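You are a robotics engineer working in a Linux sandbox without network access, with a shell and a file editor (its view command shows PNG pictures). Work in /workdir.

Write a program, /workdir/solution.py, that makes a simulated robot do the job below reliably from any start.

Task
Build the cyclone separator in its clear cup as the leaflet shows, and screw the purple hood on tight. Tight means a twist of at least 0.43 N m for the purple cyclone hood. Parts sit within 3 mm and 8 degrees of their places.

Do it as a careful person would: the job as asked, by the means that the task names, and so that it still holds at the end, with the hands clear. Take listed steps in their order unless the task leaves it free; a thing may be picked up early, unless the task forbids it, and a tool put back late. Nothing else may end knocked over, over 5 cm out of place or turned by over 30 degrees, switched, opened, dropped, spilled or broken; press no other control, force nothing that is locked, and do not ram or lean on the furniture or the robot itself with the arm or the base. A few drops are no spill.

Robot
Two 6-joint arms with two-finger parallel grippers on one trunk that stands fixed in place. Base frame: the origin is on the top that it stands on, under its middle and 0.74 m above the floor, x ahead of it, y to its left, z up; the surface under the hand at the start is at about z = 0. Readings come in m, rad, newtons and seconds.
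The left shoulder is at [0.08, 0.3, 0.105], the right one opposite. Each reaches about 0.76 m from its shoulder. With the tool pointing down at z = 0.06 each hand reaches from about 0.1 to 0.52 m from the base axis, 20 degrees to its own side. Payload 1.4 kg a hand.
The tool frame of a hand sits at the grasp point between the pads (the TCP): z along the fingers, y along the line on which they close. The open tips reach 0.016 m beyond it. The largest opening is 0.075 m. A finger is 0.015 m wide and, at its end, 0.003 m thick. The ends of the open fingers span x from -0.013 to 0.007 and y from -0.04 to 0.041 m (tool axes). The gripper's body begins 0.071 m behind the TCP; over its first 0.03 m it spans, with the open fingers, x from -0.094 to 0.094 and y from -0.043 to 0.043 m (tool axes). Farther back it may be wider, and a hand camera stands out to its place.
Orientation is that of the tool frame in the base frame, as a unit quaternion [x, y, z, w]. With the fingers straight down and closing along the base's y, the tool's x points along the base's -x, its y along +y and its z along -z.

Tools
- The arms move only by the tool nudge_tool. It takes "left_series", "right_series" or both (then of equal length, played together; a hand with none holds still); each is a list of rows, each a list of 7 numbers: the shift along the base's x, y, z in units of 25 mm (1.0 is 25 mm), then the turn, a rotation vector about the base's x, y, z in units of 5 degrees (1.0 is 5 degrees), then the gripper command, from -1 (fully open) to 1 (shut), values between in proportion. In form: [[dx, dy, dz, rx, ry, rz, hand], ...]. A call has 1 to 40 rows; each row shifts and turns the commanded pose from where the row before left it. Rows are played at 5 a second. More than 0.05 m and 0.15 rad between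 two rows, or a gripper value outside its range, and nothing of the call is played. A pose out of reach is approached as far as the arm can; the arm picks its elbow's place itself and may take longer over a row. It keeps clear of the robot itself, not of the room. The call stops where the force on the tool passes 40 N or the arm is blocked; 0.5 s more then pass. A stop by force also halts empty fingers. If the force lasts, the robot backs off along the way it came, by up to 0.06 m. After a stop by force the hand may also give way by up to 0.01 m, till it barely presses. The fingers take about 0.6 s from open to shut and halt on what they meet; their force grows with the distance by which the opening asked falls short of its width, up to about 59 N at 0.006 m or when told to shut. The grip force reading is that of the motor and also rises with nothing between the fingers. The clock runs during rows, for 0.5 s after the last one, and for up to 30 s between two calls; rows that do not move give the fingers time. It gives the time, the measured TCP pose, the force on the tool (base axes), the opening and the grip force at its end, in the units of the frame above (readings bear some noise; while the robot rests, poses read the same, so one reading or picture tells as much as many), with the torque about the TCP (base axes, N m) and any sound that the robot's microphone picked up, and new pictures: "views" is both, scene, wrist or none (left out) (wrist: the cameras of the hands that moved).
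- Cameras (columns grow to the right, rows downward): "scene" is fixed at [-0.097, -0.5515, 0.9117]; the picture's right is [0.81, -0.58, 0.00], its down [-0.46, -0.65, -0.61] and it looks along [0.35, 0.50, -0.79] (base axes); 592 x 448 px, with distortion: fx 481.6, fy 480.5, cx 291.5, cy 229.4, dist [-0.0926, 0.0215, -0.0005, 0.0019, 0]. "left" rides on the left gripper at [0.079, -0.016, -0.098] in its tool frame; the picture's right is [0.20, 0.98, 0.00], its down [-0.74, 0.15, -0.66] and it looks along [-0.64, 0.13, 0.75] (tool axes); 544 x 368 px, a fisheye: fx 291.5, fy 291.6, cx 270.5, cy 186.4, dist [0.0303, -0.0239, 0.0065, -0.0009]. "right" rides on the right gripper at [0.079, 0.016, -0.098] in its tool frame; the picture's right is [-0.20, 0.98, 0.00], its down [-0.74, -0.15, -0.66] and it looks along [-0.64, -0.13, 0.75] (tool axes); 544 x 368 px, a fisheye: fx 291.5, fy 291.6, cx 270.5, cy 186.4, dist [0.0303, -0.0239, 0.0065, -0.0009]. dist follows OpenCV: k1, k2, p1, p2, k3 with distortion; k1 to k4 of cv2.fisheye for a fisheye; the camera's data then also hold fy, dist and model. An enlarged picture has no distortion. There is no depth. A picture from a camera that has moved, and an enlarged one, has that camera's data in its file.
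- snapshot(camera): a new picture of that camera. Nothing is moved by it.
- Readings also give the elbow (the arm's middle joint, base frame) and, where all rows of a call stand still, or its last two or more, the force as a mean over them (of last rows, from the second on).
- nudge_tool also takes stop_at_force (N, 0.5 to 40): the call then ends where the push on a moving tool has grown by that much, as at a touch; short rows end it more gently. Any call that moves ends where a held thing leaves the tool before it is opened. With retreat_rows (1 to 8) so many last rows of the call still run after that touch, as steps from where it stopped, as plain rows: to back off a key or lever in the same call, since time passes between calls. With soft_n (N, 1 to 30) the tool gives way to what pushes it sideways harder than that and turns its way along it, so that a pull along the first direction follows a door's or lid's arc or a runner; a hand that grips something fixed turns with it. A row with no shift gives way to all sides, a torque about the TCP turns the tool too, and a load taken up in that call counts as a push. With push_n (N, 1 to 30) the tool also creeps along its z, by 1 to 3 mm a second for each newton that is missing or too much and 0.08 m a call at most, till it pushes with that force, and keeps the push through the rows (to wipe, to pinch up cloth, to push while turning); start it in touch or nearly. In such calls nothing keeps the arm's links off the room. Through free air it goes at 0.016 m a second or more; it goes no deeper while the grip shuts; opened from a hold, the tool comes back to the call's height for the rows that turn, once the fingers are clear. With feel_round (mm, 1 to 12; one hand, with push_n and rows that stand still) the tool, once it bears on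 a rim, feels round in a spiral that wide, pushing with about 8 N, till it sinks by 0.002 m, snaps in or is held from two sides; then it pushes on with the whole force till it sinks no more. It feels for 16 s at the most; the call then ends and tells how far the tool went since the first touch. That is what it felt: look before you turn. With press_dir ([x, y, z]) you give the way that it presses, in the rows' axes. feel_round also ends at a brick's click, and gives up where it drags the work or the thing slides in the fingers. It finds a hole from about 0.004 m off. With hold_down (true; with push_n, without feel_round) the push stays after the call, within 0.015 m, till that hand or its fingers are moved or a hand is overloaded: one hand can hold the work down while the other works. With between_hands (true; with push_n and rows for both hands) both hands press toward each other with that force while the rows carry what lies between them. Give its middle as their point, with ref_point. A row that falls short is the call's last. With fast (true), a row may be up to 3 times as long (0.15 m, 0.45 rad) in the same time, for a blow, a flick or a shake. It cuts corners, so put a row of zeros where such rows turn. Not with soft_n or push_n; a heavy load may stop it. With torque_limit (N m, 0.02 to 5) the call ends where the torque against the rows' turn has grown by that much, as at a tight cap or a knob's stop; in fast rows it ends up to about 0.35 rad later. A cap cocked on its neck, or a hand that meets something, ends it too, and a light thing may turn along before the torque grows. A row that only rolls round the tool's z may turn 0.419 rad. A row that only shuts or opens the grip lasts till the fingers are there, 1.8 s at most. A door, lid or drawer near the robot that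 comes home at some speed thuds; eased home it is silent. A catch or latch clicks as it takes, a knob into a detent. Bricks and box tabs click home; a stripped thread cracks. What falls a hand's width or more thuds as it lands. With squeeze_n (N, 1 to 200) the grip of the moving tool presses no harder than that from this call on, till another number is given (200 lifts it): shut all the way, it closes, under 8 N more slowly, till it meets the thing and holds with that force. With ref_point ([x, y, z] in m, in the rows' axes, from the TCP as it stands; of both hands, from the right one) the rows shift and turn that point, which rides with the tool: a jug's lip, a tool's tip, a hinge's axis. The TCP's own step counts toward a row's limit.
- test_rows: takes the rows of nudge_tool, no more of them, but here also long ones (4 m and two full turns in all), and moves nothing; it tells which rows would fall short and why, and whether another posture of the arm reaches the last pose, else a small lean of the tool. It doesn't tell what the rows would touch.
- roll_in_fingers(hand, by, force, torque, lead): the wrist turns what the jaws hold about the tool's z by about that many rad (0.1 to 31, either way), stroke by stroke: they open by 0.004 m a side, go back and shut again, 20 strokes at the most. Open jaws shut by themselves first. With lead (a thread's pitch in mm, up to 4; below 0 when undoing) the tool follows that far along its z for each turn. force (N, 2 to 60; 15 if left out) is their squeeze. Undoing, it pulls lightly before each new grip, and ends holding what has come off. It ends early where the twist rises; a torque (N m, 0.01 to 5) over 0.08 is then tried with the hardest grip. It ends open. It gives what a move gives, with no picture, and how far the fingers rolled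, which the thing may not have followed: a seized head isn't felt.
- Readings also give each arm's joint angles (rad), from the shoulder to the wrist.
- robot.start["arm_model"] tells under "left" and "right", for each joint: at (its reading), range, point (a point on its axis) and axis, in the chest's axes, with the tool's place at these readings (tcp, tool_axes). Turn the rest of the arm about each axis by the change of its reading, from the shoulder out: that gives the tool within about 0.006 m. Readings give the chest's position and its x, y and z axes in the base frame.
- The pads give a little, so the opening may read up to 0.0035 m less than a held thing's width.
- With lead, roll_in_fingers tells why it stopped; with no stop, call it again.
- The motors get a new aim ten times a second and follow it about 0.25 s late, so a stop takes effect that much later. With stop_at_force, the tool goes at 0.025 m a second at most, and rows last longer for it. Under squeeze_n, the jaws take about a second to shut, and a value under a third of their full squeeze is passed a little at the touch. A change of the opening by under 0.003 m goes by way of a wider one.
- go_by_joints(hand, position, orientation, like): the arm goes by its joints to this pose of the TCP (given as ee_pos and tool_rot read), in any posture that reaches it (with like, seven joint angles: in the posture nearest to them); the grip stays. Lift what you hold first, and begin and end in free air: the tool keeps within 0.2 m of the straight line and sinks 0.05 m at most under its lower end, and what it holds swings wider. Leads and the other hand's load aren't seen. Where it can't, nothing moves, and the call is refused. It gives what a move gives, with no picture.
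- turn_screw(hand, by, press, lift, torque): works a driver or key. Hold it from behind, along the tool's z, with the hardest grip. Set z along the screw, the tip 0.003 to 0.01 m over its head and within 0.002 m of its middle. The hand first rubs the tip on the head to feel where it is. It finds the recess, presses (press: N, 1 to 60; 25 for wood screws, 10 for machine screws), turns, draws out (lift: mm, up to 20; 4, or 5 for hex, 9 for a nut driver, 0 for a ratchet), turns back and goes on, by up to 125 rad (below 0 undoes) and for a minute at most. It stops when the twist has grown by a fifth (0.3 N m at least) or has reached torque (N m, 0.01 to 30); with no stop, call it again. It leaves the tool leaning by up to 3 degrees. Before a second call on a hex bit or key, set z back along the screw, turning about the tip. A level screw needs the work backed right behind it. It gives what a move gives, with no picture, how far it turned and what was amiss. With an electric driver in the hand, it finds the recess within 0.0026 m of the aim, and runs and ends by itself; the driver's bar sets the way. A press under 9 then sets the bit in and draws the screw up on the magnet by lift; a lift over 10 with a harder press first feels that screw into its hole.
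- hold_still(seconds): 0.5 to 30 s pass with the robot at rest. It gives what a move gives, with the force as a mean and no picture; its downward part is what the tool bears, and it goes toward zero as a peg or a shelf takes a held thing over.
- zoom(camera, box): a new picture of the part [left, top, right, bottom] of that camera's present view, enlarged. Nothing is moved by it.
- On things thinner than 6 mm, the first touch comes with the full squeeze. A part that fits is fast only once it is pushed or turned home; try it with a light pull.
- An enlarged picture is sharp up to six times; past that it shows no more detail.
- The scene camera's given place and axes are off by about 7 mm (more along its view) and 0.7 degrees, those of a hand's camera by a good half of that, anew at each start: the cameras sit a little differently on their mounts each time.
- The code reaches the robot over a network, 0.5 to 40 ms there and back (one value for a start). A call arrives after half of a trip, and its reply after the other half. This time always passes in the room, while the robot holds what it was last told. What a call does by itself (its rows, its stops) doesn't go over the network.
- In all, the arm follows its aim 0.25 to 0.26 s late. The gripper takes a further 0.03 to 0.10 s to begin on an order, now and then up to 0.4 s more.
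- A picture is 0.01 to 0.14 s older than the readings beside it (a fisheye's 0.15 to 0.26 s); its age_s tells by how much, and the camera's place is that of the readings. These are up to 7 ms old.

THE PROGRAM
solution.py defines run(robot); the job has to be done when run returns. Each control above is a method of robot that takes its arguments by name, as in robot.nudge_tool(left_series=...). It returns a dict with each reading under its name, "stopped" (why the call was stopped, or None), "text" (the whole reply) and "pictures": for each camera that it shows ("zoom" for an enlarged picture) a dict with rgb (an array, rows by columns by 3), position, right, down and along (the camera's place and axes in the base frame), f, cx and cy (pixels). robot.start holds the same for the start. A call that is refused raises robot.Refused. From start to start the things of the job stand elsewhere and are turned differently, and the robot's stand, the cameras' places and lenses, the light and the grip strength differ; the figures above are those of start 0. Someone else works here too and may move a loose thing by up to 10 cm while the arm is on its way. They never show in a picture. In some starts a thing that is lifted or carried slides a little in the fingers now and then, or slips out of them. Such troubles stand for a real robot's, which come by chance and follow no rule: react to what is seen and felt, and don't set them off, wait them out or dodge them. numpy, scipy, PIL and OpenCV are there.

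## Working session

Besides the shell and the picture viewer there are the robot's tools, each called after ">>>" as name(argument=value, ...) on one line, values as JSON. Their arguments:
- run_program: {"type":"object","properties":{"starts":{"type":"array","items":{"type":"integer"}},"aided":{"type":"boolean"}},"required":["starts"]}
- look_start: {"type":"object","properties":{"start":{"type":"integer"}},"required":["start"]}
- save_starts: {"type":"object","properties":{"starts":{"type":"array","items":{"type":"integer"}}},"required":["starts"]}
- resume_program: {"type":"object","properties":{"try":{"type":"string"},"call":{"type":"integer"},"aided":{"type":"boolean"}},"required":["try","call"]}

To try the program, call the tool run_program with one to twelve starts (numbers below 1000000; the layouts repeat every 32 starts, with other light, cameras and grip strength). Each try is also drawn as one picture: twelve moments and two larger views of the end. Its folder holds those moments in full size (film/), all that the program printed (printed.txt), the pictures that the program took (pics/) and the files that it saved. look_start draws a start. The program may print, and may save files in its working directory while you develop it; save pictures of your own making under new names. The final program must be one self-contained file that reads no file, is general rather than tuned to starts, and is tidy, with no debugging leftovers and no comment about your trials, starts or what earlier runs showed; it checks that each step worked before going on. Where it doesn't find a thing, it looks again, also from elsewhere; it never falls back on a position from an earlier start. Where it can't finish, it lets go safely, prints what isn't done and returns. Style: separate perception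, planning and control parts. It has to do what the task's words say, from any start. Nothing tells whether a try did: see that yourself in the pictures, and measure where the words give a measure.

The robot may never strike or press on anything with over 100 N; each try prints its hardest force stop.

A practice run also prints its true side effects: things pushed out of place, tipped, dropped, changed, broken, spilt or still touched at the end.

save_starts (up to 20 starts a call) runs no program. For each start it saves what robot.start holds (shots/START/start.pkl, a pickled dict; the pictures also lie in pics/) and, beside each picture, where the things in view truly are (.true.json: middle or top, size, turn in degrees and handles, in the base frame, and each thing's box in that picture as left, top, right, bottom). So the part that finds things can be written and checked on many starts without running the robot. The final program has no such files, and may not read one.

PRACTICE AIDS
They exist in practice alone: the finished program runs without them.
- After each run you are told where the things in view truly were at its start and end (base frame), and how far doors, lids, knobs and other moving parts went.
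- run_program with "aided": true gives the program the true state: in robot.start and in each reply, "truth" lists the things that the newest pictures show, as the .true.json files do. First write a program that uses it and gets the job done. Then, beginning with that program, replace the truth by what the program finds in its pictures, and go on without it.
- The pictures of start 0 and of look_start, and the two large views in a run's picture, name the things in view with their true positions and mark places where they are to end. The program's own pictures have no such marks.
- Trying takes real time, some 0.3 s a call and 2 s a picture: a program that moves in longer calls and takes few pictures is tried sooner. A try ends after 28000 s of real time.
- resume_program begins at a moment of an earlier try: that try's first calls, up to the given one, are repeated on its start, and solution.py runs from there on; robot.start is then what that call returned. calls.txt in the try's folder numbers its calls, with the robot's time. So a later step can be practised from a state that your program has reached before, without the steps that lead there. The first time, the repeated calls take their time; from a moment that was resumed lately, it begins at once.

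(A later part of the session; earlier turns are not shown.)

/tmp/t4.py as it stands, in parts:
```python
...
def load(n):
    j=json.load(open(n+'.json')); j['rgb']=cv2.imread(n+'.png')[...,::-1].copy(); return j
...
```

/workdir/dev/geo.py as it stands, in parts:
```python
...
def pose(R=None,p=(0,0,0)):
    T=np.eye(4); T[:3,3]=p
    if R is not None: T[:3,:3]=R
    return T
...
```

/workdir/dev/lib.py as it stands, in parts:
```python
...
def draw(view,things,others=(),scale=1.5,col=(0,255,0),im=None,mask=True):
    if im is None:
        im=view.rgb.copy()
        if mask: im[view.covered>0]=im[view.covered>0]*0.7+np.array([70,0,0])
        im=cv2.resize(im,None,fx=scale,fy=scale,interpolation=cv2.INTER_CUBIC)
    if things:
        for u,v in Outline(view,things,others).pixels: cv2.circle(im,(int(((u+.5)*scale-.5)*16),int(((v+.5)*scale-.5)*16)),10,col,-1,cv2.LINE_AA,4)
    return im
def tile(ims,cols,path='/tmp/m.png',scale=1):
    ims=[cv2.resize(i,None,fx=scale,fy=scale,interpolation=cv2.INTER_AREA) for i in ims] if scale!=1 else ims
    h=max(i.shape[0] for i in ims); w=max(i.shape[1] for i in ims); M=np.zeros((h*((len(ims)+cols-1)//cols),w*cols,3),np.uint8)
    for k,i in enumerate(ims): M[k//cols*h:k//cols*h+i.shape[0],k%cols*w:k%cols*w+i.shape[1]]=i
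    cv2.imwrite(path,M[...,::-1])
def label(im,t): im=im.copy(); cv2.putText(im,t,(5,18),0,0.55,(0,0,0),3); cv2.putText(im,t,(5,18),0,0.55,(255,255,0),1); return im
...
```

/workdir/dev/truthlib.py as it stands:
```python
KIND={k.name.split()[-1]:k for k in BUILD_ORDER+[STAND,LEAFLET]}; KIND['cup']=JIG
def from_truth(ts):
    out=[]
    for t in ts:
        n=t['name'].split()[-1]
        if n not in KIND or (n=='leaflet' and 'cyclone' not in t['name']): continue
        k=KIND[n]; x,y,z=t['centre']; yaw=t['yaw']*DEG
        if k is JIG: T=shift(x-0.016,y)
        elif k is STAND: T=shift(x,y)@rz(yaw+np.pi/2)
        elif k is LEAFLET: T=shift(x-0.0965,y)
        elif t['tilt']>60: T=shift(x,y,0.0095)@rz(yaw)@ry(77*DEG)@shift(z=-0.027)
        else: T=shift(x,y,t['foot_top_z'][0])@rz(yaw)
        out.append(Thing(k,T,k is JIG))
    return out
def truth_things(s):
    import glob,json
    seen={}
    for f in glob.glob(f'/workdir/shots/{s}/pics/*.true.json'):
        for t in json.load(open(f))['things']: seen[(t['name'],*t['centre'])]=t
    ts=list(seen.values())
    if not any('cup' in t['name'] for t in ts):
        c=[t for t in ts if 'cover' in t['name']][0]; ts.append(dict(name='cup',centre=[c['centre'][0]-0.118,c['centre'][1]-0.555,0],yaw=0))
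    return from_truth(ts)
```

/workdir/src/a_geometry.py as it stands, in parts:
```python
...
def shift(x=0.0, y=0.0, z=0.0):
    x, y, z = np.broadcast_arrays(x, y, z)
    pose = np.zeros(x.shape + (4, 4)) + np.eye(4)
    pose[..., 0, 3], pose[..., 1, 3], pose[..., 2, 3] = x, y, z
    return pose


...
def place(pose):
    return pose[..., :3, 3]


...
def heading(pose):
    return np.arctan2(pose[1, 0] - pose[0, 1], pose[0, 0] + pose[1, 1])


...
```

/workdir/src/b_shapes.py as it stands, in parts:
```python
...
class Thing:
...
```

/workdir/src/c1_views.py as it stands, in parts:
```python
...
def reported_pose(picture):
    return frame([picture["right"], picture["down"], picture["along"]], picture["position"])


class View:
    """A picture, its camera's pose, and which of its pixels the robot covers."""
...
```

```bash
cd /workdir; cat dev/exp_lib2.py dev/e13.py; cat dev/plantest.py; cat /tmp/t7.py
```

```text
import time,pickle,os
d=np.radians
DEAD=d([0.3,0.75,0.5,0.45,0.3,0.3])
class E:
    def __init__(s,robot,cal):
        s.r=robot; s.last=robot.start; s.A={h:Arm(h,cal[h]) for h in SIDE}; s.log=[]
        s.qc={h:s.q(h) for h in SIDE}; s.w={h:s.last[h+'_gripper_width'] for h in SIDE}; s.dir={h:np.zeros(6) for h in SIDE}
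        s.truth={}; s.moves=[]
    def q(s,h): return q6(s.last[h+'_joint angles'])
    def tool(s,h): return s.A[h].tool(s.q(h))
    def note(s,r):
        s.last=r
        extra=[l for l in r['text'].split('\n') if not l.startswith(('left','right','chest','clock','truth'))]
        if extra: print('   >>',extra)
    def play(s,h,Qs,**kw):
        if np.abs(Qs[0]-s.qc[h]).max()>0.06: Qs=[(Qs[0]+s.qc[h])/2]+list(Qs)
        rows=[]; pp,RR=fk(h,s.qc[h]); g=float(np.clip(1-2*s.w[h]/0.075,-1,1))
        for q in Qs:
            pn,Rn=fk(h,q); rows.append([float(v) for v in [*((pn-pp)/0.025),*(rotv(Rn@RR.T)/d(5)),g]]); pp,RR=pn,Rn
        q0=s.q(h); qc0=s.qc[h]
        while rows: s.note(s.r.nudge_tool(**{h+'_series':rows[:40]},**kw)); rows=rows[40:]
        s.qc[h]=Qs[-1]; s.moves.append((h,q0,qc0,np.array(Qs),s.q(h),s.last[h+'_ft_force'],s.last[h+'_gripper_width'],s.last['stopped']))
    def reset(s,h):
        s.note(s.r.go_by_joints(hand=h,position=list(s.last[h+'_ee_pos']),orientation=list(s.last[h+'_tool_rot'])) if 0 else s.last)
    def absolute(s,h,T):
        q=s.sol(h,T); p,R=fk(h,q); s.note(s.r.go_by_joints(hand=h,position=[float(v) for v in p],orientation=[float(v) for v in Rot.from_matrix(R).as_quat()])); s.qc[h]=q
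        print('abs lag',np.round(np.degrees(q-s.q(h)),2),s.last['clock'])
    def ok(s,h,T):
        q=s.A[h].solve(T)
        if margin(q)<0.02: return False
        pp,RR=fk(h,s.qc[h]); pn,Rn=fk(h,q)
        t=s.r.test_rows(**{h+'_series':[[float(v) for v in [*((pn-pp)/0.025),*(rotv(Rn@RR.T)/d(5)),0]]]})['text']
        if 'every row is in reach' not in t: print('NOT OK',t[:300])
        return 'every row is in reach' in t
    def sol(s,h,T):
        q=s.A[h].solve(T); assert margin(q)>0,(h,T,q); return q
    def go(s,h,T,step=0.03,line=False,**kw):
        q1=s.sol(h,T); q0=s.q(h); T0=s.tool(h)
        n=int(max(np.linalg.norm(T[:3,3]-T0[:3,3])/step,np.linalg.norm(rotv(T[:3,:3]@T0[:3,:3].T))/0.08,np.abs(q1-q0).max()/0.1))+1
        if line:
            w=rotv(T[:3,:3]@T0[:3,:3].T); Q=[s.sol(h,pose(rotm(w*t)@T0[:3,:3],T0[:3,3]+t*(T[:3,3]-T0[:3,3]))) for t in np.arange(1,n+1)/n]
        else: Q=[q0+(q1-q0)*t for t in np.arange(1,n+1)/n]
        dq=np.diff([q0]+Q,axis=0); lag=s.qc[h]-q0; out=[]
        for q,v in zip(Q,dq):
            big=np.abs(v)>d(0.06); lag=np.where(big,DEAD*np.sign(v),lag); out.append(q+lag)
        s.play(h,out+[out[-1]]*(n>2),**kw); s.rep(h,T,'go')
    def fine(s,h,T,tol=0.0007,n=5):
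        for i in range(n):
            if np.linalg.norm((s.tool(h)-T)[:3,3])<tol: break
            e=s.sol(h,T)-s.q(h); lag=s.qc[h]-s.q(h)
            new=np.where(e*lag>0,np.sign(e)*np.maximum(np.abs(lag),0.7*DEAD),np.sign(e)*DEAD*0.7)
            s.play(h,[np.where(np.abs(e)>d(0.07),s.q(h)+e+new,s.qc[h])])
        s.rep(h,T,'fine%d'%i)
    def fine(s,h,T,tol=0.0012,n=3):
        sg=np.where(s.qc[h]>=s.q(h),1.,-1.); lag=DEAD*sg; errs=[]
        for i in range(n):
            errs.append(round(float(np.linalg.norm((s.tool(h)-T)[:2,3]))*1000,1))
            if errs[-1]<tol*1000: break
            t=s.sol(h,T); e=t-s.q(h); m=np.abs(e)>d(np.array([.06,.06,.06,.1,.1,.2]))
            if i: lag=np.where(was,lag+0.8*e,lag)
            back=np.where(m,t-sg*(DEAD+d(0.5)),s.qc[h]); end=np.where(m,t+lag,s.qc[h]); was=m
            s.play(h,[back,back,(back+end)/2,end])
        s.rep(h,T,'fine%s'%errs)
    def rep(s,h,T,tag):
        if tag=='go' and not s.last['stopped']: return
        M=s.tool(h); print('%6.1f'%s.last['clock'],tag,h[0],'z %.1f'%(M[2,3]*1000),'err',np.round((M-T)[:3,3]*1000,1),np.round(np.degrees(rotv(M[:3,:3]@T[:3,:3].T)),1),'F',s.last[h+'_ft_force'],'M',s.last[h+'_moment'],'w',s.last[h+'_gripper_width'],s.last[h+'_grip_force'],s.last['stopped'] or '')
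    def grip(s,h,w,**kw):
        s.w[h]=w; s.play(h,[s.qc[h]]*3,**kw); print('   grip',w,s.last[h+'_gripper_width'],s.last[h+'_grip_force'])
    def shot(s,cam,box=None,tag='',show=()):
        if box is not None: box=np.clip(box,0,[592,448,592,448] if cam=='scene' else [544,368,544,368])
        r=s.r.snapshot(camera=cam) if box is None else s.r.zoom(camera=cam,box=[int(b) for b in box])
        pic=list(r['pictures'].values())[0]
        s.log.append(dict(cam=cam,tag=tag,box=box,pic=pic,truth=r.get('truth'),read={k:v for k,v in s.last.items() if k not in('pictures','truth','text','arm_model')}))
        for t in r.get('truth') or []:
            if any(n in t['name'] for n in show): np.linalg.norm(np.array(t['centre'][:2])-s.tool(cam)[:2,3])<0.07 and print('   TRUE',t['name'],t['centre'],t['yaw'],t['tilt'],t['foot_top_z'])
        return r
    def scene(s,P,w=45,**kw):
        u,v=Cam(s.sc).proj(P); return s.shot('scene',[u-w,v-w,u+w,v+w],**kw)
    def save(s): pickle.dump(s.log,open('log.pkl','wb')); pickle.dump(s.moves,open('moves.pkl','wb')); print((' '*199+'\n')*13)
def up(T,z): return pose(None,(0,0,z))@T
def run(robot):
    x=E(robot,CAL0); x.sc={'position':[-0.097,-0.5515,0.9117],'right':[0.815,-0.5794,0.0],'down':[-0.4592,-0.646,-0.6098],'along':[0.3533,0.497,-0.7926],'f':481.6,'cx':291.5,'cy':229.4}
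    try: script(x,robot)
    except Exception:
        import traceback; print(traceback.format_exc()[-700:])
    x.save()
CUP=np.array([0.292,0.065,0])
def pick(x,h,name,p,yaw,pitch,w,zc=0.15,**kw):
    T=pose(ori(d(yaw),d(pitch)),p); x.w[h]=w
    x.go(h,up(T,zc-p[2])); x.go(h,up(T,0.04),line=True); x.fine(h,up(T,0.04)); x.shot(h,tag='pre '+name)
    x.go(h,T,0.01,line=True); x.fine(h,T); x.grip(h,0,**kw); x.rep(h,T,'held'); x.shot(h,tag='grip '+name,show=[name])
    x.go(h,up(T,zc-p[2]),line=True); x.shot(h,tag='lifted '+name,show=[name]); print(x.tool(h)[:3,3])
def lower(x,h,name,T,z0,z1,step=0.003,fmax=8):
    x.go(h,up(T,z0-T[2,3]),line=True); x.fine(h,up(T,z0-T[2,3])); x.shot(h,tag='over '+name,show=[name]); x.scene(CUP+[0,0,.08],tag='over '+name)
    off=x.qc[h]-x.q(h)
    for z in np.arange(z0-step,z1,-step):
        W=up(T,z-T[2,3]); q=x.sol(h,W); v=q-x.sol(h,up(W,0.003)); off=np.where(np.abs(v)>d(0.1),DEAD*np.sign(v),off)
        x.play(h,[q+off]); x.rep(h,W,'down')
        if x.last[h+'_ft_force'][2]>fmax or x.last['stopped']: break
    x.shot(h,tag='down '+name,show=[name])
def release(x,h,name,w,z=0.06):
    T=x.tool(h); x.play(h,[x.q(h)]); x.grip(h,w); x.go(h,up(T,z),0.015,line=True); x.shot(h,tag='after '+name,show=[name]); x.scene(CUP+[0,0,.08],tag='after '+name)
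def tru(x,h,*names,box=None,tag='look'):
    r=x.shot(h,box,tag=tag); out=None
    for t in r['truth']:
        if any(n in t['name'] for n in names): print('     T',t['name'][-6:],t['centre'],t['yaw'],t['tilt'],t['foot_top_z'],end=';'); out=t
    if names: print()
    return out
def side(x,h,P,w=90):
    c=Cam(dict(position=[0,0,0],right=[1,0,0],down=[0,1,0],along=[0,0,1],f=291.5,cx=270.5,cy=186.4,model='fisheye',dist=[0.0303,-0.0239,0.0065,-0.0009]))
    u,v=c.pix(apply(inv(x.A[h].cam(x.q(h))),P)); u=np.clip(u,w,544-w); v=np.clip(v,w,368-w); return [u-w,v-w,u+w,v+w]
def script(x,robot):
    x.scene=lambda *a,**k:None; P=CUP+[0,0,0.085]
    h='right'; x.go(h,pose(ori(d(0),d(25)),(0.40,-0.295,0.2)),line=True); x.absolute(h,up(x.tool(h),-0.002))
    x.go(h,pose(ori(d(60),d(35)),(0.26,-0.08,0.2))); x.go(h,pose(ori(d(75),d(50)),(0.265,-0.04,0.12)))
    tru(x,h,tag='cup'); tru(x,h,box=side(x,h,P),tag='cup')
    for s in (-1,1): tru(x,h,box=side(x,h,P+[0.06*s,-0.015*s,0],31),tag='cup')
    x.go(h,pose(ori(d(75),d(50)),(0.25,-0.10,0.12)))
    h='left'; x.go(h,pose(ori(d(0),d(22)),(0.40,0.295,0.17)),line=True); x.absolute(h,up(x.tool(h),-0.002))
    x.go(h,pose(ori(d(-10),d(22)),(0.45,0.32,0.12))); t=tru(x,h,'shroud')
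    pick(x,h,'shroud',np.array([*t['centre'][:2],0.05])+rz(d(-10))@[0,0.055,0],-10,22,0.03,zc=0.17)
    T=pose(ori(d(-40),d(22)),CUP+[0,0,0.165]+rz(d(-40))@[0,0.055,0]); x.go(h,T); x.fine(h,T)
    t=tru(x,'right','shroud',box=side(x,'right',P+[0,0,0.04]),tag='held')
    for s in (-1,1): tru(x,'right',box=side(x,'right',P+[0.06*s,-0.015*s,0.05],31),tag='held')
    off=np.array([*(np.array(t['centre'][:2])-x.tool(h)[:2,3]),0]); T=pose(T[:3,:3],CUP-off+[0,0,0.16])
    lower(x,h,'shroud',T,0.13,0.09,step=0.004,fmax=5); tru(x,'right','shroud',box=side(x,'right',P),tag='down')
    release(x,h,'shroud',0.02,0.05); tru(x,'right','shroud',box=side(x,'right',P),tag='rel')
    for s in (-1,1): tru(x,'right',box=side(x,'right',P+[0.06*s,-0.015*s,0.0],31),tag='rel')
    x.w[h]=0.075; x.go(h,pose(ori(d(-40),d(35)),(0.29,0.22,0.2))); x.go(h,pose(ori(d(-75),d(50)),(0.27,0.215,0.125)))
    h='right'; x.go(h,pose(ori(d(25),d(35)),(0.36,-0.15,0.22)))
    pick(x,h,'hood',(0.489,-0.269,0.100),4,28,0.06,zc=0.16,squeeze_n=200)
    x.go(h,pose(ori(d(25),d(28)),(0.36,-0.15,0.23)))
    T=pose(ori(d(58),d(28)),CUP+[0,0,0.225]); x.go(h,T); tru(x,'left','hood',box=side(x,'left',P))
    T=pose(ori(d(100),d(28)),CUP+[0,0,0.218]); x.go(h,T,line=True)
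    lower(x,h,'hood',T,0.218,0.16,step=0.005,fmax=8)
    tru(x,'left','hood','shroud',box=side(x,'left',P))
    for k in range(6):
        z=x.tool(h)[2,3]
        for y in range(90,0,-10):
            T=pose(ori(d(y),d(28)),CUP+[0,0,z-0.008]); x.go(h,T,line=True); x.rep(h,T,'turn %d'%y)
            if y%30==10 or x.last[h+'_moment'][2]>0.3: tru(x,'left','hood','shroud',box=side(x,'left',P))
            if x.last[h+'_moment'][2]>0.6: return
        x.play(h,[x.q(h)]); x.grip(h,0.065); z=x.tool(h)[2,3]
        T=pose(ori(d(100),d(28)),CUP+[0,0,z+0.002]); x.go(h,T,line=True); x.grip(h,0)
import sys,json,glob,pickle,time
for f in ('a_geometry','b_shapes','d_planning'): exec(open(f'/workdir/src/{f}.py').read())
np.set_printoptions(precision=3,suppress=True,linewidth=160)
KIND={k.name.split()[-1]:k for k in BUILD_ORDER+[STAND,LEAFLET]}; KIND['cup']=JIG
def truth_things(s):
    seen={}
    for f in glob.glob(f'/workdir/shots/{s}/pics/*.true.json'):
        for t in json.load(open(f))['things']: seen[(t['name'],*t['centre'])]=t
    ts=list(seen.values())
    if not any('cup' in t['name'] for t in ts):
        c=[t for t in ts if 'cover' in t['name']][0]; ts.append(dict(name='cup',centre=[c['centre'][0]-0.118,c['centre'][1]-0.555,0],yaw=0))
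    return from_truth(ts)
def from_truth(ts):
    out=[]
    for t in ts:
        n=t['name'].split()[-1]
        if n not in KIND or (n=='leaflet' and 'cyclone' not in t['name']): continue
        k=KIND[n]; x,y,z=t['centre']; yaw=t['yaw']*DEG
        if k is JIG: T=shift(x-0.016,y)
        elif k is STAND: T=shift(x,y)@rz(yaw+np.pi/2)
        elif k is LEAFLET: T=shift(x-0.0965,y)
        elif t['tilt']>60: T=shift(x,y,0.0095)@rz(yaw)@ry(77*DEG)@shift(z=-0.027)
        else: T=shift(x,y,t['foot_top_z'][0])@rz(yaw)
        out.append(Thing(k,T,k is JIG))
    return out
def nominal(h):
    s=SIDE[h]; return frame([[0.2028*s,0.9792,0],[-0.7385,0.153*s,-0.657],[-0.643,0.1333*s,0.754]],(0.079,-0.016*s,-0.098))
def describe(m,model):
    T=m.thing.pose@m.grip; U=m.spot.pose@m.grip_at_spot
    p=np.degrees(np.arcsin(-m.grip[2,0])); q=model.solve(T); u=model.solve(U)
    return '%s c%.1f p%.0f r%.2f/%.2f J6 %.0f/%.0f%s'%(m.hand[0],m.cost,p,norm((place(T)-model.foot)[:2]),norm((place(U)-model.foot)[:2]),np.degrees(q[5]),np.degrees(u[5]),'' if m.spot.final else ' RELAY')
def main(s,paths=False):
    things=truth_things(s); jig=[t for t in things if t.kind is JIG][0]
    if not any(t.kind is STAND for t in things): things.append(Thing(STAND,jig.pose@shift(-0.01,-0.195)))
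    stand=[t for t in things if t.kind is STAND][0]
    if not any(t.kind is LEAFLET for t in things): things.append(Thing(LEAFLET,jig.pose@shift(0.2475)))
    things+=[Thing(MAST,shift()),Thing(NEXT_BENCH,jig.pose)]+[Thing(ARM_FOOT,shift(*BASE*(1,sd,0))) for sd in (1,-1)]
    M={h:ArmModel(SIDE[h],nominal(h)) for h in SIDE}
    park={h:M[h].solve(shift(*M[h].foot)@rz(SIDE[h]*45*DEG)@shift(0.25,0,0.28)@pointing(0,40*DEG)) for h in SIDE}
    spaces={h:Space(M[h],things,arm_balls(M[o],park[o])) for h,o in (('left','right'),('right','left'))}
    holes=[Spot(jig.pose@shift(x,y,0.069),0.027,0.069,True) for x,y,_ in apply(rz(np.pi/2),circle(0.035,6))]
    print('LAYOUT',s,place(jig.pose)[:2],len(things)); cur=dict(park)
    for kind in BUILD_ORDER:
        t0=time.time(); loose=[t for t in things if t.kind is kind and not t.fixed]
        if not loose: print('  missing',kind.name); continue
        spots=holes if kind is CONE else [Spot(jig.pose@shift(z=kind.seat*MM)@rz(np.pi/2),(kind.entry-kind.seat)*MM,(kind.clear-kind.seat)*MM,True,kind.period)]
        P=MovePlanner(spaces); thing,spot=P.match(loose,spots)
        def stop():
            if kind is CONE: return [Spot(stand.pose@shift(x*MM,y*MM,0.013),0.027,0.045) for x,y,_,_ in STAND_HOLES]
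            xs,ys=grid(np.arange(0.14,0.5,0.06),place(jig.pose)[1]+span(0.36,0.06)); pts=np.c_[xs,ys,0*xs+0.01]
            free=np.min([t.kind.shape.distance(apply(inv(t.pose),pts)) for t in things if t is not thing],0)-kind.shape.radius
            return [Spot(shift(x,y)) for x,y,_ in pts[free>0.03]]
        ms=P.moves(thing,spot,stop)
        if not ms: print('  %-9s NO MOVE'%kind.name.split()[-1],place(thing.pose)[:2]); m=None
        else:
            m=ms[0]; extra=''
            if paths:
                sp=spaces[m.hand]; mod=M[m.hand]; T=thing.pose@m.grip
                r1=routes(sp,cur[m.hand],mod.solve(T@BACK_OFF),openings(kind)[0]); load=Load(thing,inv(m.grip))
                r2=routes(sp,mod.solve(shift(z=LIFT)@T),mod.solve(over_spot(mod,kind,m.spot,m.grip_at_spot)),kind.width*MM,load)
                cur[m.hand]=mod.solve(m.spot.pose@m.grip_at_spot@BACK_OFF)
                for r,ld,o in ((r1,None,openings(kind)[0]),(r2,load,kind.width*MM)):
                    if not r: extra+=' NOROUTE'
                    else: Q=timed(mod,r[0],0.06); c=sp.clearance(Q,o,ld); extra+=' | L%.2f zmax%.2f c%.0f n<15:%d'%(efforts(mod,r[0]).sum(),place(mod.tool(Q))[:,2].max(),c.min()*1000,(c<0.015).sum())
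            if paths or m.cost>7 or not m.spot.final: print('  %-9s'%kind.name.split()[-1],place(thing.pose)[:2],describe(m,M[m.hand]),'%.1fs'%(time.time()-t0),extra)
        thing.pose=spot.pose; thing.fixed=True
        if kind is CONE: holes=[h for h in holes if h is not spot]
    h,g=screwing_stroke(spaces,thing); print('  screw',h,len(g),np.degrees(np.arcsin(-g[0][2,0])).round())
if __name__=='__main__':
    for s in sys.argv[2:]: main(int(s),sys.argv[1]=='p')
exec(open('/workdir/dev/lib.py').read())
ims=[]
FIND=[(JIG,1),(LEAFLET,1),(STAND,1),(HOOD,1),(SKIRT,1),(DISC,1),(CONE,6),(DECK,1),(SHROUD,1),(CARTRIDGE,1),(TUBE,1)]
for s in map(int,sys.argv[1:]):
    st=pickle.load(open(f'/workdir/shots/{s}/start.pkl','rb')); th=truth_things(s)
    M={h:ArmModel(SIDE[h],nominal(h)) for h in SIDE}
    p=st['pictures']['scene']; v=View(p,reported_pose(p),sum([arm_covers(M[h],q6(st,h),0.075,0.004) for h in SIDE],[])+MAST_COVERS); t0=time.time()
    v.table_tint=v.measure_table(table_points((0.3,0),0.2,0.45,0.015)); F=[]; out=[]
    for k,n in FIND:
        f=find([v],k,n,((0.32,-0.1),0.36,0.65),F); F+=f
        for t in f:
            d=min([norm(t.middle-o.middle) for o in th if o.kind is k],default=9); out.append('%s:%s'%(k.name.split()[-1][:4],'%.0f'%(d*1000) if d<1 else '?'))
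    print(s,'%.1fs'%(time.time()-t0),*out); ims.append(draw(v,F,scale=1.25))
tile(ims[:4],2)
```

View /workdir/start0/pics/000_scene.png

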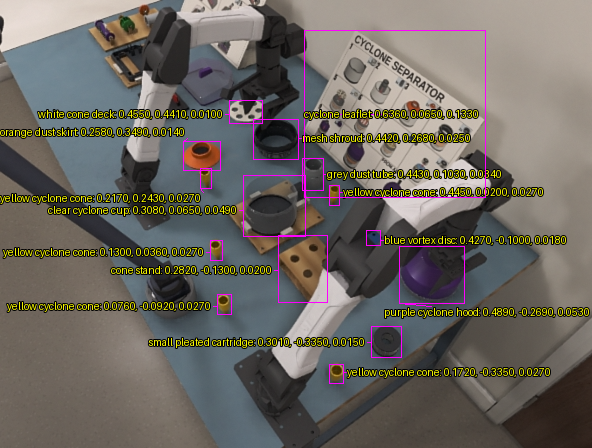

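View /tmp/m.png

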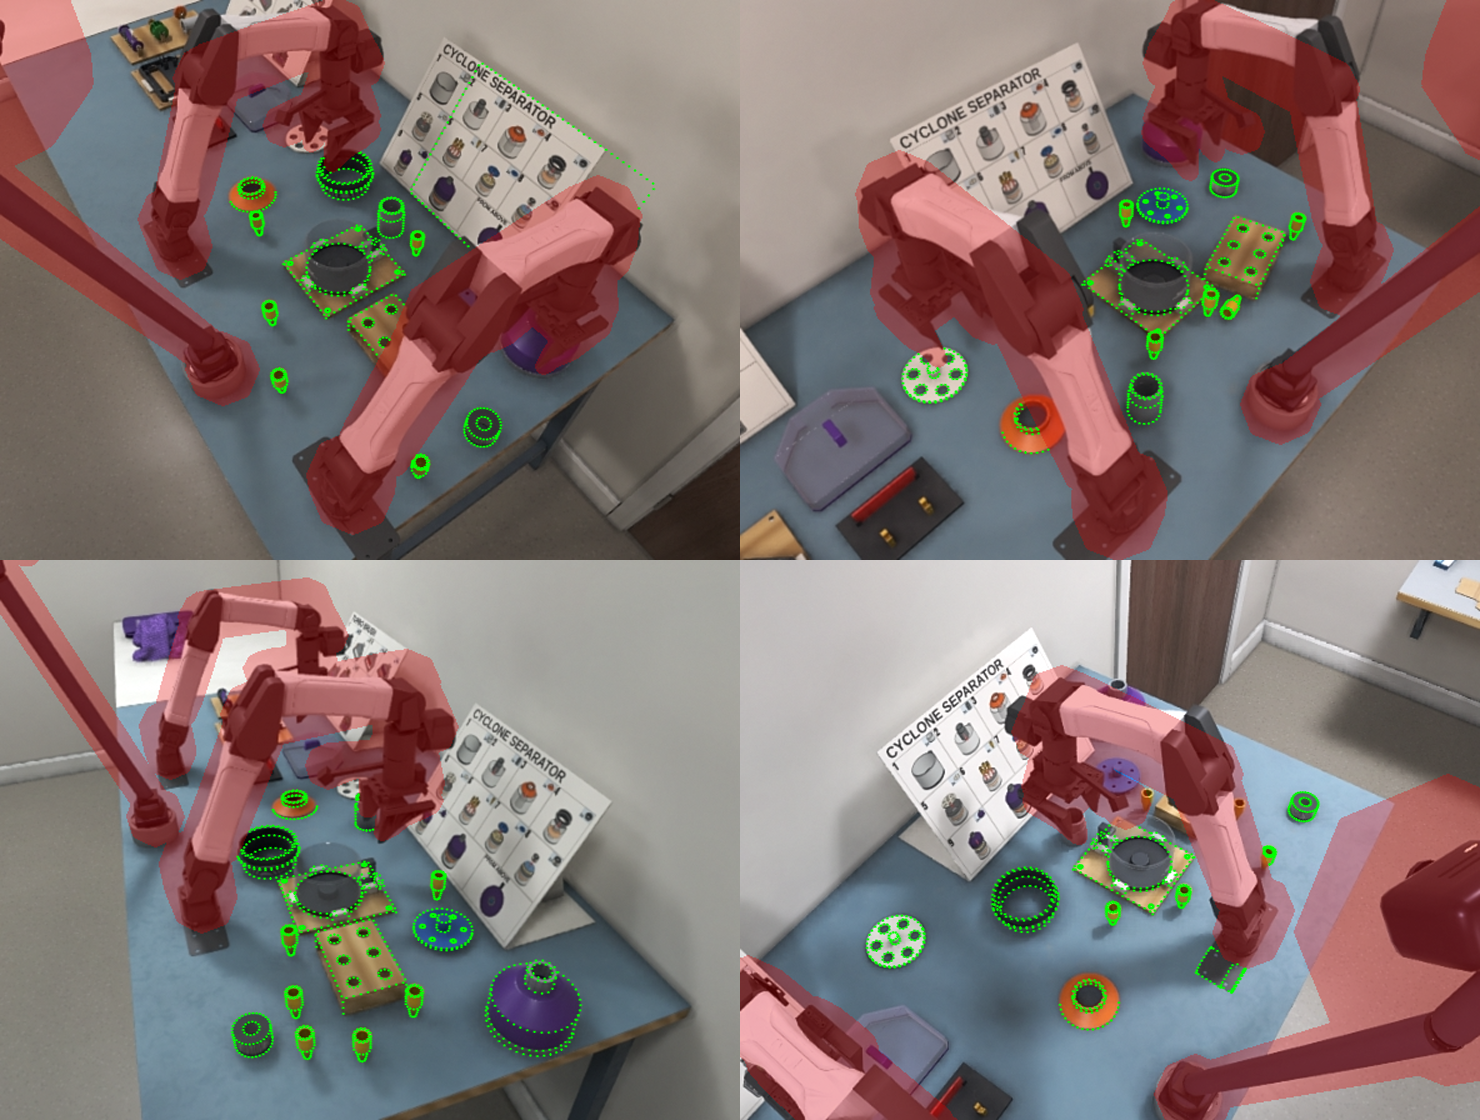

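```bash
cd /workdir; df -h . | tail -1; du -sh runs; ls runs/020_start0 runs/020_start0/pics | head -40; cat runs/020_start0/calls.txt | sed -n '1,12p' | cut -c1-200; python3 - <<'E'
exec(open('/workdir/dev/lib.py').read())
for s in range(16):
    th=truth_things(s); j=[t for t in th if t.kind is JIG][0]
    l=[t for t in th if t.kind is LEAFLET]; st=[t for t in th if t.kind is STAND]
    print(s,place(j.pose)[:2],[(place(t.pose)-place(j.pose))[:2] for t in l],[((place(t.pose)-place(j.pose))[:2],round(heading(t.pose)/DEG)) for t in st], pickle.load(open(f'shots/{s}/start.pkl','rb'))['pictures']['scene']['position'])
L=pickle.load(open('runs/020_start0/log.pkl','rb')); print({k:(v if k!='rgb' else v.shape) for k,v in L[1]['pic'].items()}); print(L[1]['truth'][0])
E
```

```text
/dev/vda        252G  2.0G   80G   3% /
473M	runs
runs/020_start0:
calls.txt
film
film.png
log.pkl
moves.pkl
pics
printed.txt
solution.py

runs/020_start0/pics:
000_left.json
000_left.png
000_right.json
000_right.png
000_scene.json
000_scene.png
006_right.json
006_right.png
007_zoom.json
007_zoom.png
008_zoom.json
008_zoom.png
009_zoom.json
009_zoom.png
015_left.json
015_left.png
021_left.json
021_left.png
025_left.json
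025_left.png
027_left.json
027_left.png
029_zoom.json
029_zoom.png
030_zoom.json
030_zoom.png
031_zoom.json
031_zoom.png
036_left.json
1 2.4 s nudge_tool
2 3.1 s go_by_joints
3 6.9 s nudge_tool
4 9.2 s nudge_tool
5 9.2 s snapshot
6 9.2 s zoom
7 9.3 s zoom
8 9.3 s zoom
9 10.9 s nudge_tool
10 13.0 s nudge_tool
11 13.8 s go_by_joints
12 15.3 s nudge_tool
0 [0.292 0.065] [array([0.247, 0.   ])] [(array([-0.01 , -0.195]), 0)] [-0.097 -0.551  0.912]
1 [0.292 0.065] [array([0.247, 0.   ])] [(array([-0.01 , -0.195]), 0)] [-0.533 -1.176  1.208]
2 [ 0.292 -0.085] [] [(array([-0.01 , -0.195]), 0)] [0.08  0.438 0.963]
3 [ 0.292 -0.135] [] [(array([-0.01 , -0.195]), 0)] [0.052 0.376 0.963]
4 [ 0.292 -0.035] [] [(array([-0.076, -0.166]), 16)] [-0.172  0.57   0.898]
5 [ 0.292 -0.035] [] [(array([-0.01 , -0.195]), 0)] [-0.188  0.573  0.859]
6 [ 0.292 -0.135] [] [(array([-0.01 , -0.195]), 0)] [-0.389 -0.844  1.572]
7 [0.292 0.065] [array([0.247, 0.   ])] [(array([-0.01 , -0.195]), 0)] [-0.06   0.178  1.453]
8 [0.292 0.015] [] [(array([-0.01 , -0.195]), 0)] [-0.2    0.542  0.899]
9 [ 0.242 -0.085] [] [(array([-0.01 , -0.195]), 0)] [-0.478  0.875  1.396]
10 [ 0.292 -0.335] [] [] [ 0.056 -1.164  0.728]
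11 [ 0.292 -0.035] [] [(array([-0.01 , -0.195]), 0)] [-0.143  0.568  0.88 ]
12 [ 0.292 -0.235] [] [] [-0.266 -1.372  1.441]
13 [ 0.292 -0.335] [] [] [-0.032  0.295  1.015]
14 [0.292 0.065] [array([0.247, 0.   ])] [(array([-0.01 , -0.195]), 0)] [0.034 0.163 1.192]
15 [ 0.292 -0.085] [] [(array([-0.01 , -0.195]), 0)] [-0.313  0.486  0.727]
{'position': array([ 0.214, -0.145,  0.133]), 'right': array([-0.93 ,  0.352,  0.103]), 'down': array([ 0.061, -0.129,  0.99 ]), 'along': array([0.361, 0.927, 0.099]), 'f': 786.1, 'cx': 224.9, 'cy': 435.9, 'age_s': 0.193, 'rgb': (544, 544, 3)}
{'name': 'grey dust tube', 'centre': [0.443, 0.103, 0.034], 'size': [0.051, 0.051, 0.067], 'yaw': 120.0, 'tilt': 0, 'foot_top_z': [0.0, 0.067]}
```

```bash
cd /workdir; grep -v '^ *$' runs/020_start0/printed.txt | cut -c1-220 | tail -42
```

```text
   grip 0 0.0402 58.8
 123.2 turn 90 r z 182.6 err [-2.4  1.1  7.5] [ 1.5 -0.1  0.4] F [0.8, 0.9, 2.2] M [-0.17, 0.18, 0.11] w 0.0402 58.4 
 124.5 turn 80 r z 182.2 err [-2.   1.5  7.1] [ 1.4 -0.2  0.6] F [2.0, 0.5, 1.0] M [0.03, 0.16, 0.07] w 0.0402 58.3 
 125.9 turn 70 r z 182.0 err [-1.   1.9  6.8] [ 1.2 -0.2  0.8] F [-1.9, -3.1, 4.1] M [0.07, -0.04, 0.09] w 0.0402 59.4 
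     T shroud [0.292, 0.066, 0.084] 34.0 0 [0.059, 0.11];     T e hood [0.292, 0.066, 0.136] 127.0 0 [0.082, 0.189];
 127.2 turn 60 r z 182.8 err [-0.6  2.6  7.7] [ 1.  -0.4  0.9] F [-0.3, -0.3, 5.1] M [0.07, -0.06, 0.1] w 0.0402 58.6 
 128.6 turn 50 r z 182.1 err [-0.5  2.4  7. ] [ 0.9 -0.5  0.9] F [-0.4, -0.8, 5.0] M [0.15, -0.04, 0.08] w 0.0402 58.5 
 129.9 turn 40 r z 182.0 err [-0.3  1.7  6.9] [ 0.9 -0.6  1. ] F [-0.7, -2.1, 0.7] M [0.11, -0.11, 0.1] w 0.0402 58.4 
     T shroud [0.292, 0.066, 0.084] 33.0 0 [0.059, 0.11];     T e hood [0.293, 0.066, 0.135] 97.0 0 [0.082, 0.189];
 131.4 turn 30 r z 182.3 err [0.8 1.8 7.2] [ 0.7 -0.7  0.7] F [0.0, -0.3, 2.4] M [0.02, -0.07, 0.12] w 0.0402 58.7 
 132.7 turn 20 r z 181.0 err [-0.2  1.2  5.9] [ 0.6 -0.7  0.7] F [-1.6, -2.6, 0.5] M [0.01, -0.18, 0.11] w 0.0402 58.4 
 134.0 turn 10 r z 181.2 err [-0.4  1.   6.1] [ 0.5 -1.   0.7] F [-1.7, -2.6, 1.0] M [0.03, -0.15, 0.06] w 0.0402 59.2 
     T shroud [0.292, 0.065, 0.084] 33.0 0 [0.059, 0.109];     T e hood [0.292, 0.065, 0.135] 67.0 0 [0.081, 0.188];
   grip 0.065 0.065 0.1
   grip 0 0.0401 58.4
 144.1 turn 90 r z 184.0 err [-3.  -0.1  8.9] [ 1.1 -0.2  0.1] F [3.3, 3.5, 5.0] M [-0.3, 0.35, 0.12] w 0.0401 59.5 
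 145.6 turn 80 r z 182.5 err [-2.   0.3  7.4] [ 1.  -0.1  0.4] F [2.3, 2.2, 3.9] M [-0.24, 0.26, 0.08] w 0.0401 59.0 
 146.9 turn 70 r z 182.5 err [-1.8  0.8  7.4] [ 1.  -0.1  0.9] F [0.0, 0.1, 1.9] M [0.07, -0.09, 0.08] w 0.0401 58.8 
     T shroud [0.291, 0.065, 0.084] 33.0 0 [0.059, 0.109];     T e hood [0.292, 0.066, 0.134] 38.0 0 [0.081, 0.187];
 148.3 turn 60 r z 181.6 err [-1.7  1.1  6.5] [ 0.8 -0.1  0.6] F [0.0, -0.9, 7.3] M [0.0, -0.06, 0.11] w 0.0401 58.2 
 149.6 turn 50 r z 181.2 err [-1.4  0.7  6.1] [ 0.8 -0.2  1. ] F [1.2, 0.2, 6.2] M [0.09, -0.09, 0.12] w 0.0401 59.0 
 151.0 turn 40 r z 181.8 err [-1.7  0.6  6.7] [ 0.8 -0.4  1. ] F [-0.9, -2.4, 0.9] M [0.08, -0.08, 0.08] w 0.0401 58.6 
     T shroud [0.291, 0.065, 0.084] 33.0 0 [0.059, 0.109];     T e hood [0.292, 0.066, 0.134] 8.0 0 [0.081, 0.187];
 152.3 turn 30 r z 181.0 err [-1.5  0.2  5.9] [ 0.7 -0.5  0.8] F [-0.8, -1.8, 1.0] M [0.01, -0.11, 0.11] w 0.0401 58.7 
 153.7 turn 20 r z 180.7 err [-2.   0.6  5.6] [ 0.7 -0.6  1.2] F [-0.1, -1.2, 1.7] M [-0.29, 0.13, 0.11] w 0.0401 58.9 
 155.0 turn 10 r z 181.5 err [-0.9  0.2  6.4] [ 0.7 -0.6  1.1] F [-1.9, -2.0, 0.0] M [-0.1, -0.13, 0.08] w 0.0401 58.9 
     T shroud [0.292, 0.065, 0.084] 33.0 0 [0.059, 0.109];     T e hood [0.292, 0.065, 0.133] -22.0 0 [0.08, 0.187];
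   grip 0.065 0.0653 0.1
   grip 0 0.0402 59.0
 164.9 turn 90 r z 182.7 err [-1.7  1.1  7.9] [1.1 0.2 0.5] F [2.2, 1.1, 4.0] M [-0.26, 0.24, 0.07] w 0.0402 59.1 
 166.2 turn 80 r z 182.5 err [-0.7  1.1  7.8] [ 1.3 -0.1  0.6] F [1.0, 1.0, 4.0] M [-0.24, -0.03, 0.05] w 0.0402 58.8 
 167.6 turn 70 r z 182.2 err [-1.7  1.1  7.5] [ 1.5 -0.3  0.8] F [0.6, 2.1, 3.1] M [-0.28, 0.11, 0.1] w 0.0402 59.5 
     T shroud [0.292, 0.065, 0.084] 33.0 0 [0.059, 0.109];     T e hood [0.292, 0.065, 0.133] -51.0 0 [0.08, 0.186];
 168.9 turn 60 r z 181.6 err [-1.4  1.5  6.9] [ 1.  -0.3  0.7] F [-0.9, -2.6, 1.4] M [0.18, 0.01, 0.12] w 0.0402 58.7 
 170.3 turn 50 r z 181.3 err [-0.3  1.4  6.6] [ 0.8 -0.2  1. ] F [-1.6, -2.3, 0.8] M [0.1, -0.13, 0.07] w 0.0402 58.6 
 171.6 turn 40 r z 180.9 err [-1.1  0.9  6.2] [ 0.9 -0.5  0.7] F [-0.5, -2.4, 0.5] M [0.1, -0.09, 0.13] w 0.0402 59.3 
     T shroud [0.292, 0.066, 0.084] 33.0 0 [0.059, 0.109];     T e hood [0.292, 0.066, 0.133] -81.0 0 [0.079, 0.186];
 173.0 turn 30 r z 180.8 err [-0.7  1.2  6.1] [ 0.6 -0.6  1. ] F [-1.6, -4.6, 1.3] M [0.13, -0.09, 0.22] w 0.0402 58.7 
 174.3 turn 20 r z 181.5 err [-0.1  1.7  6.8] [ 0.5 -0.6  2.3] F [-1.0, -3.3, 1.1] M [0.16, -0.1, 0.46] w 0.0402 58.8 
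     T shroud [0.292, 0.066, 0.084] 34.0 0 [0.059, 0.11];     T e hood [0.293, 0.066, 0.133] -99.0 0 [0.079, 0.186];
 175.7 turn 10 r z 181.4 err [-0.7  1.8  6.7] [ 0.3 -0.6  3.4] F [-0.4, -2.7, 0.0] M [0.25, -0.12, 0.71] w 0.0402 59.1 
     T shroud [0.292, 0.066, 0.084] 33.0 0 [0.059, 0.11];     T e hood [0.292, 0.066, 0.132] -108.0 0 [0.079, 0.186];
```

```bash
cd /workdir; cat > /tmp/t8.py <<'E'
exec(open('/workdir/dev/lib.py').read())
ims=[]
for s in range(16):
    st=pickle.load(open(f'/workdir/shots/{s}/start.pkl','rb')); th=truth_things(s); j=[t for t in th if t.kind is JIG][0]
    p=st['pictures']['scene']; v=View(p,reported_pose(p),[])
    im=draw(v,[Thing(LEAFLET,j.pose@shift(0.2475)),j],scale=1)
    ims.append(label(im,str(s)+' f%.0f'%p['f']))
tile(ims,4,scale=0.8)
E
python3 /tmp/t8.py
```

```text
(no output)
```

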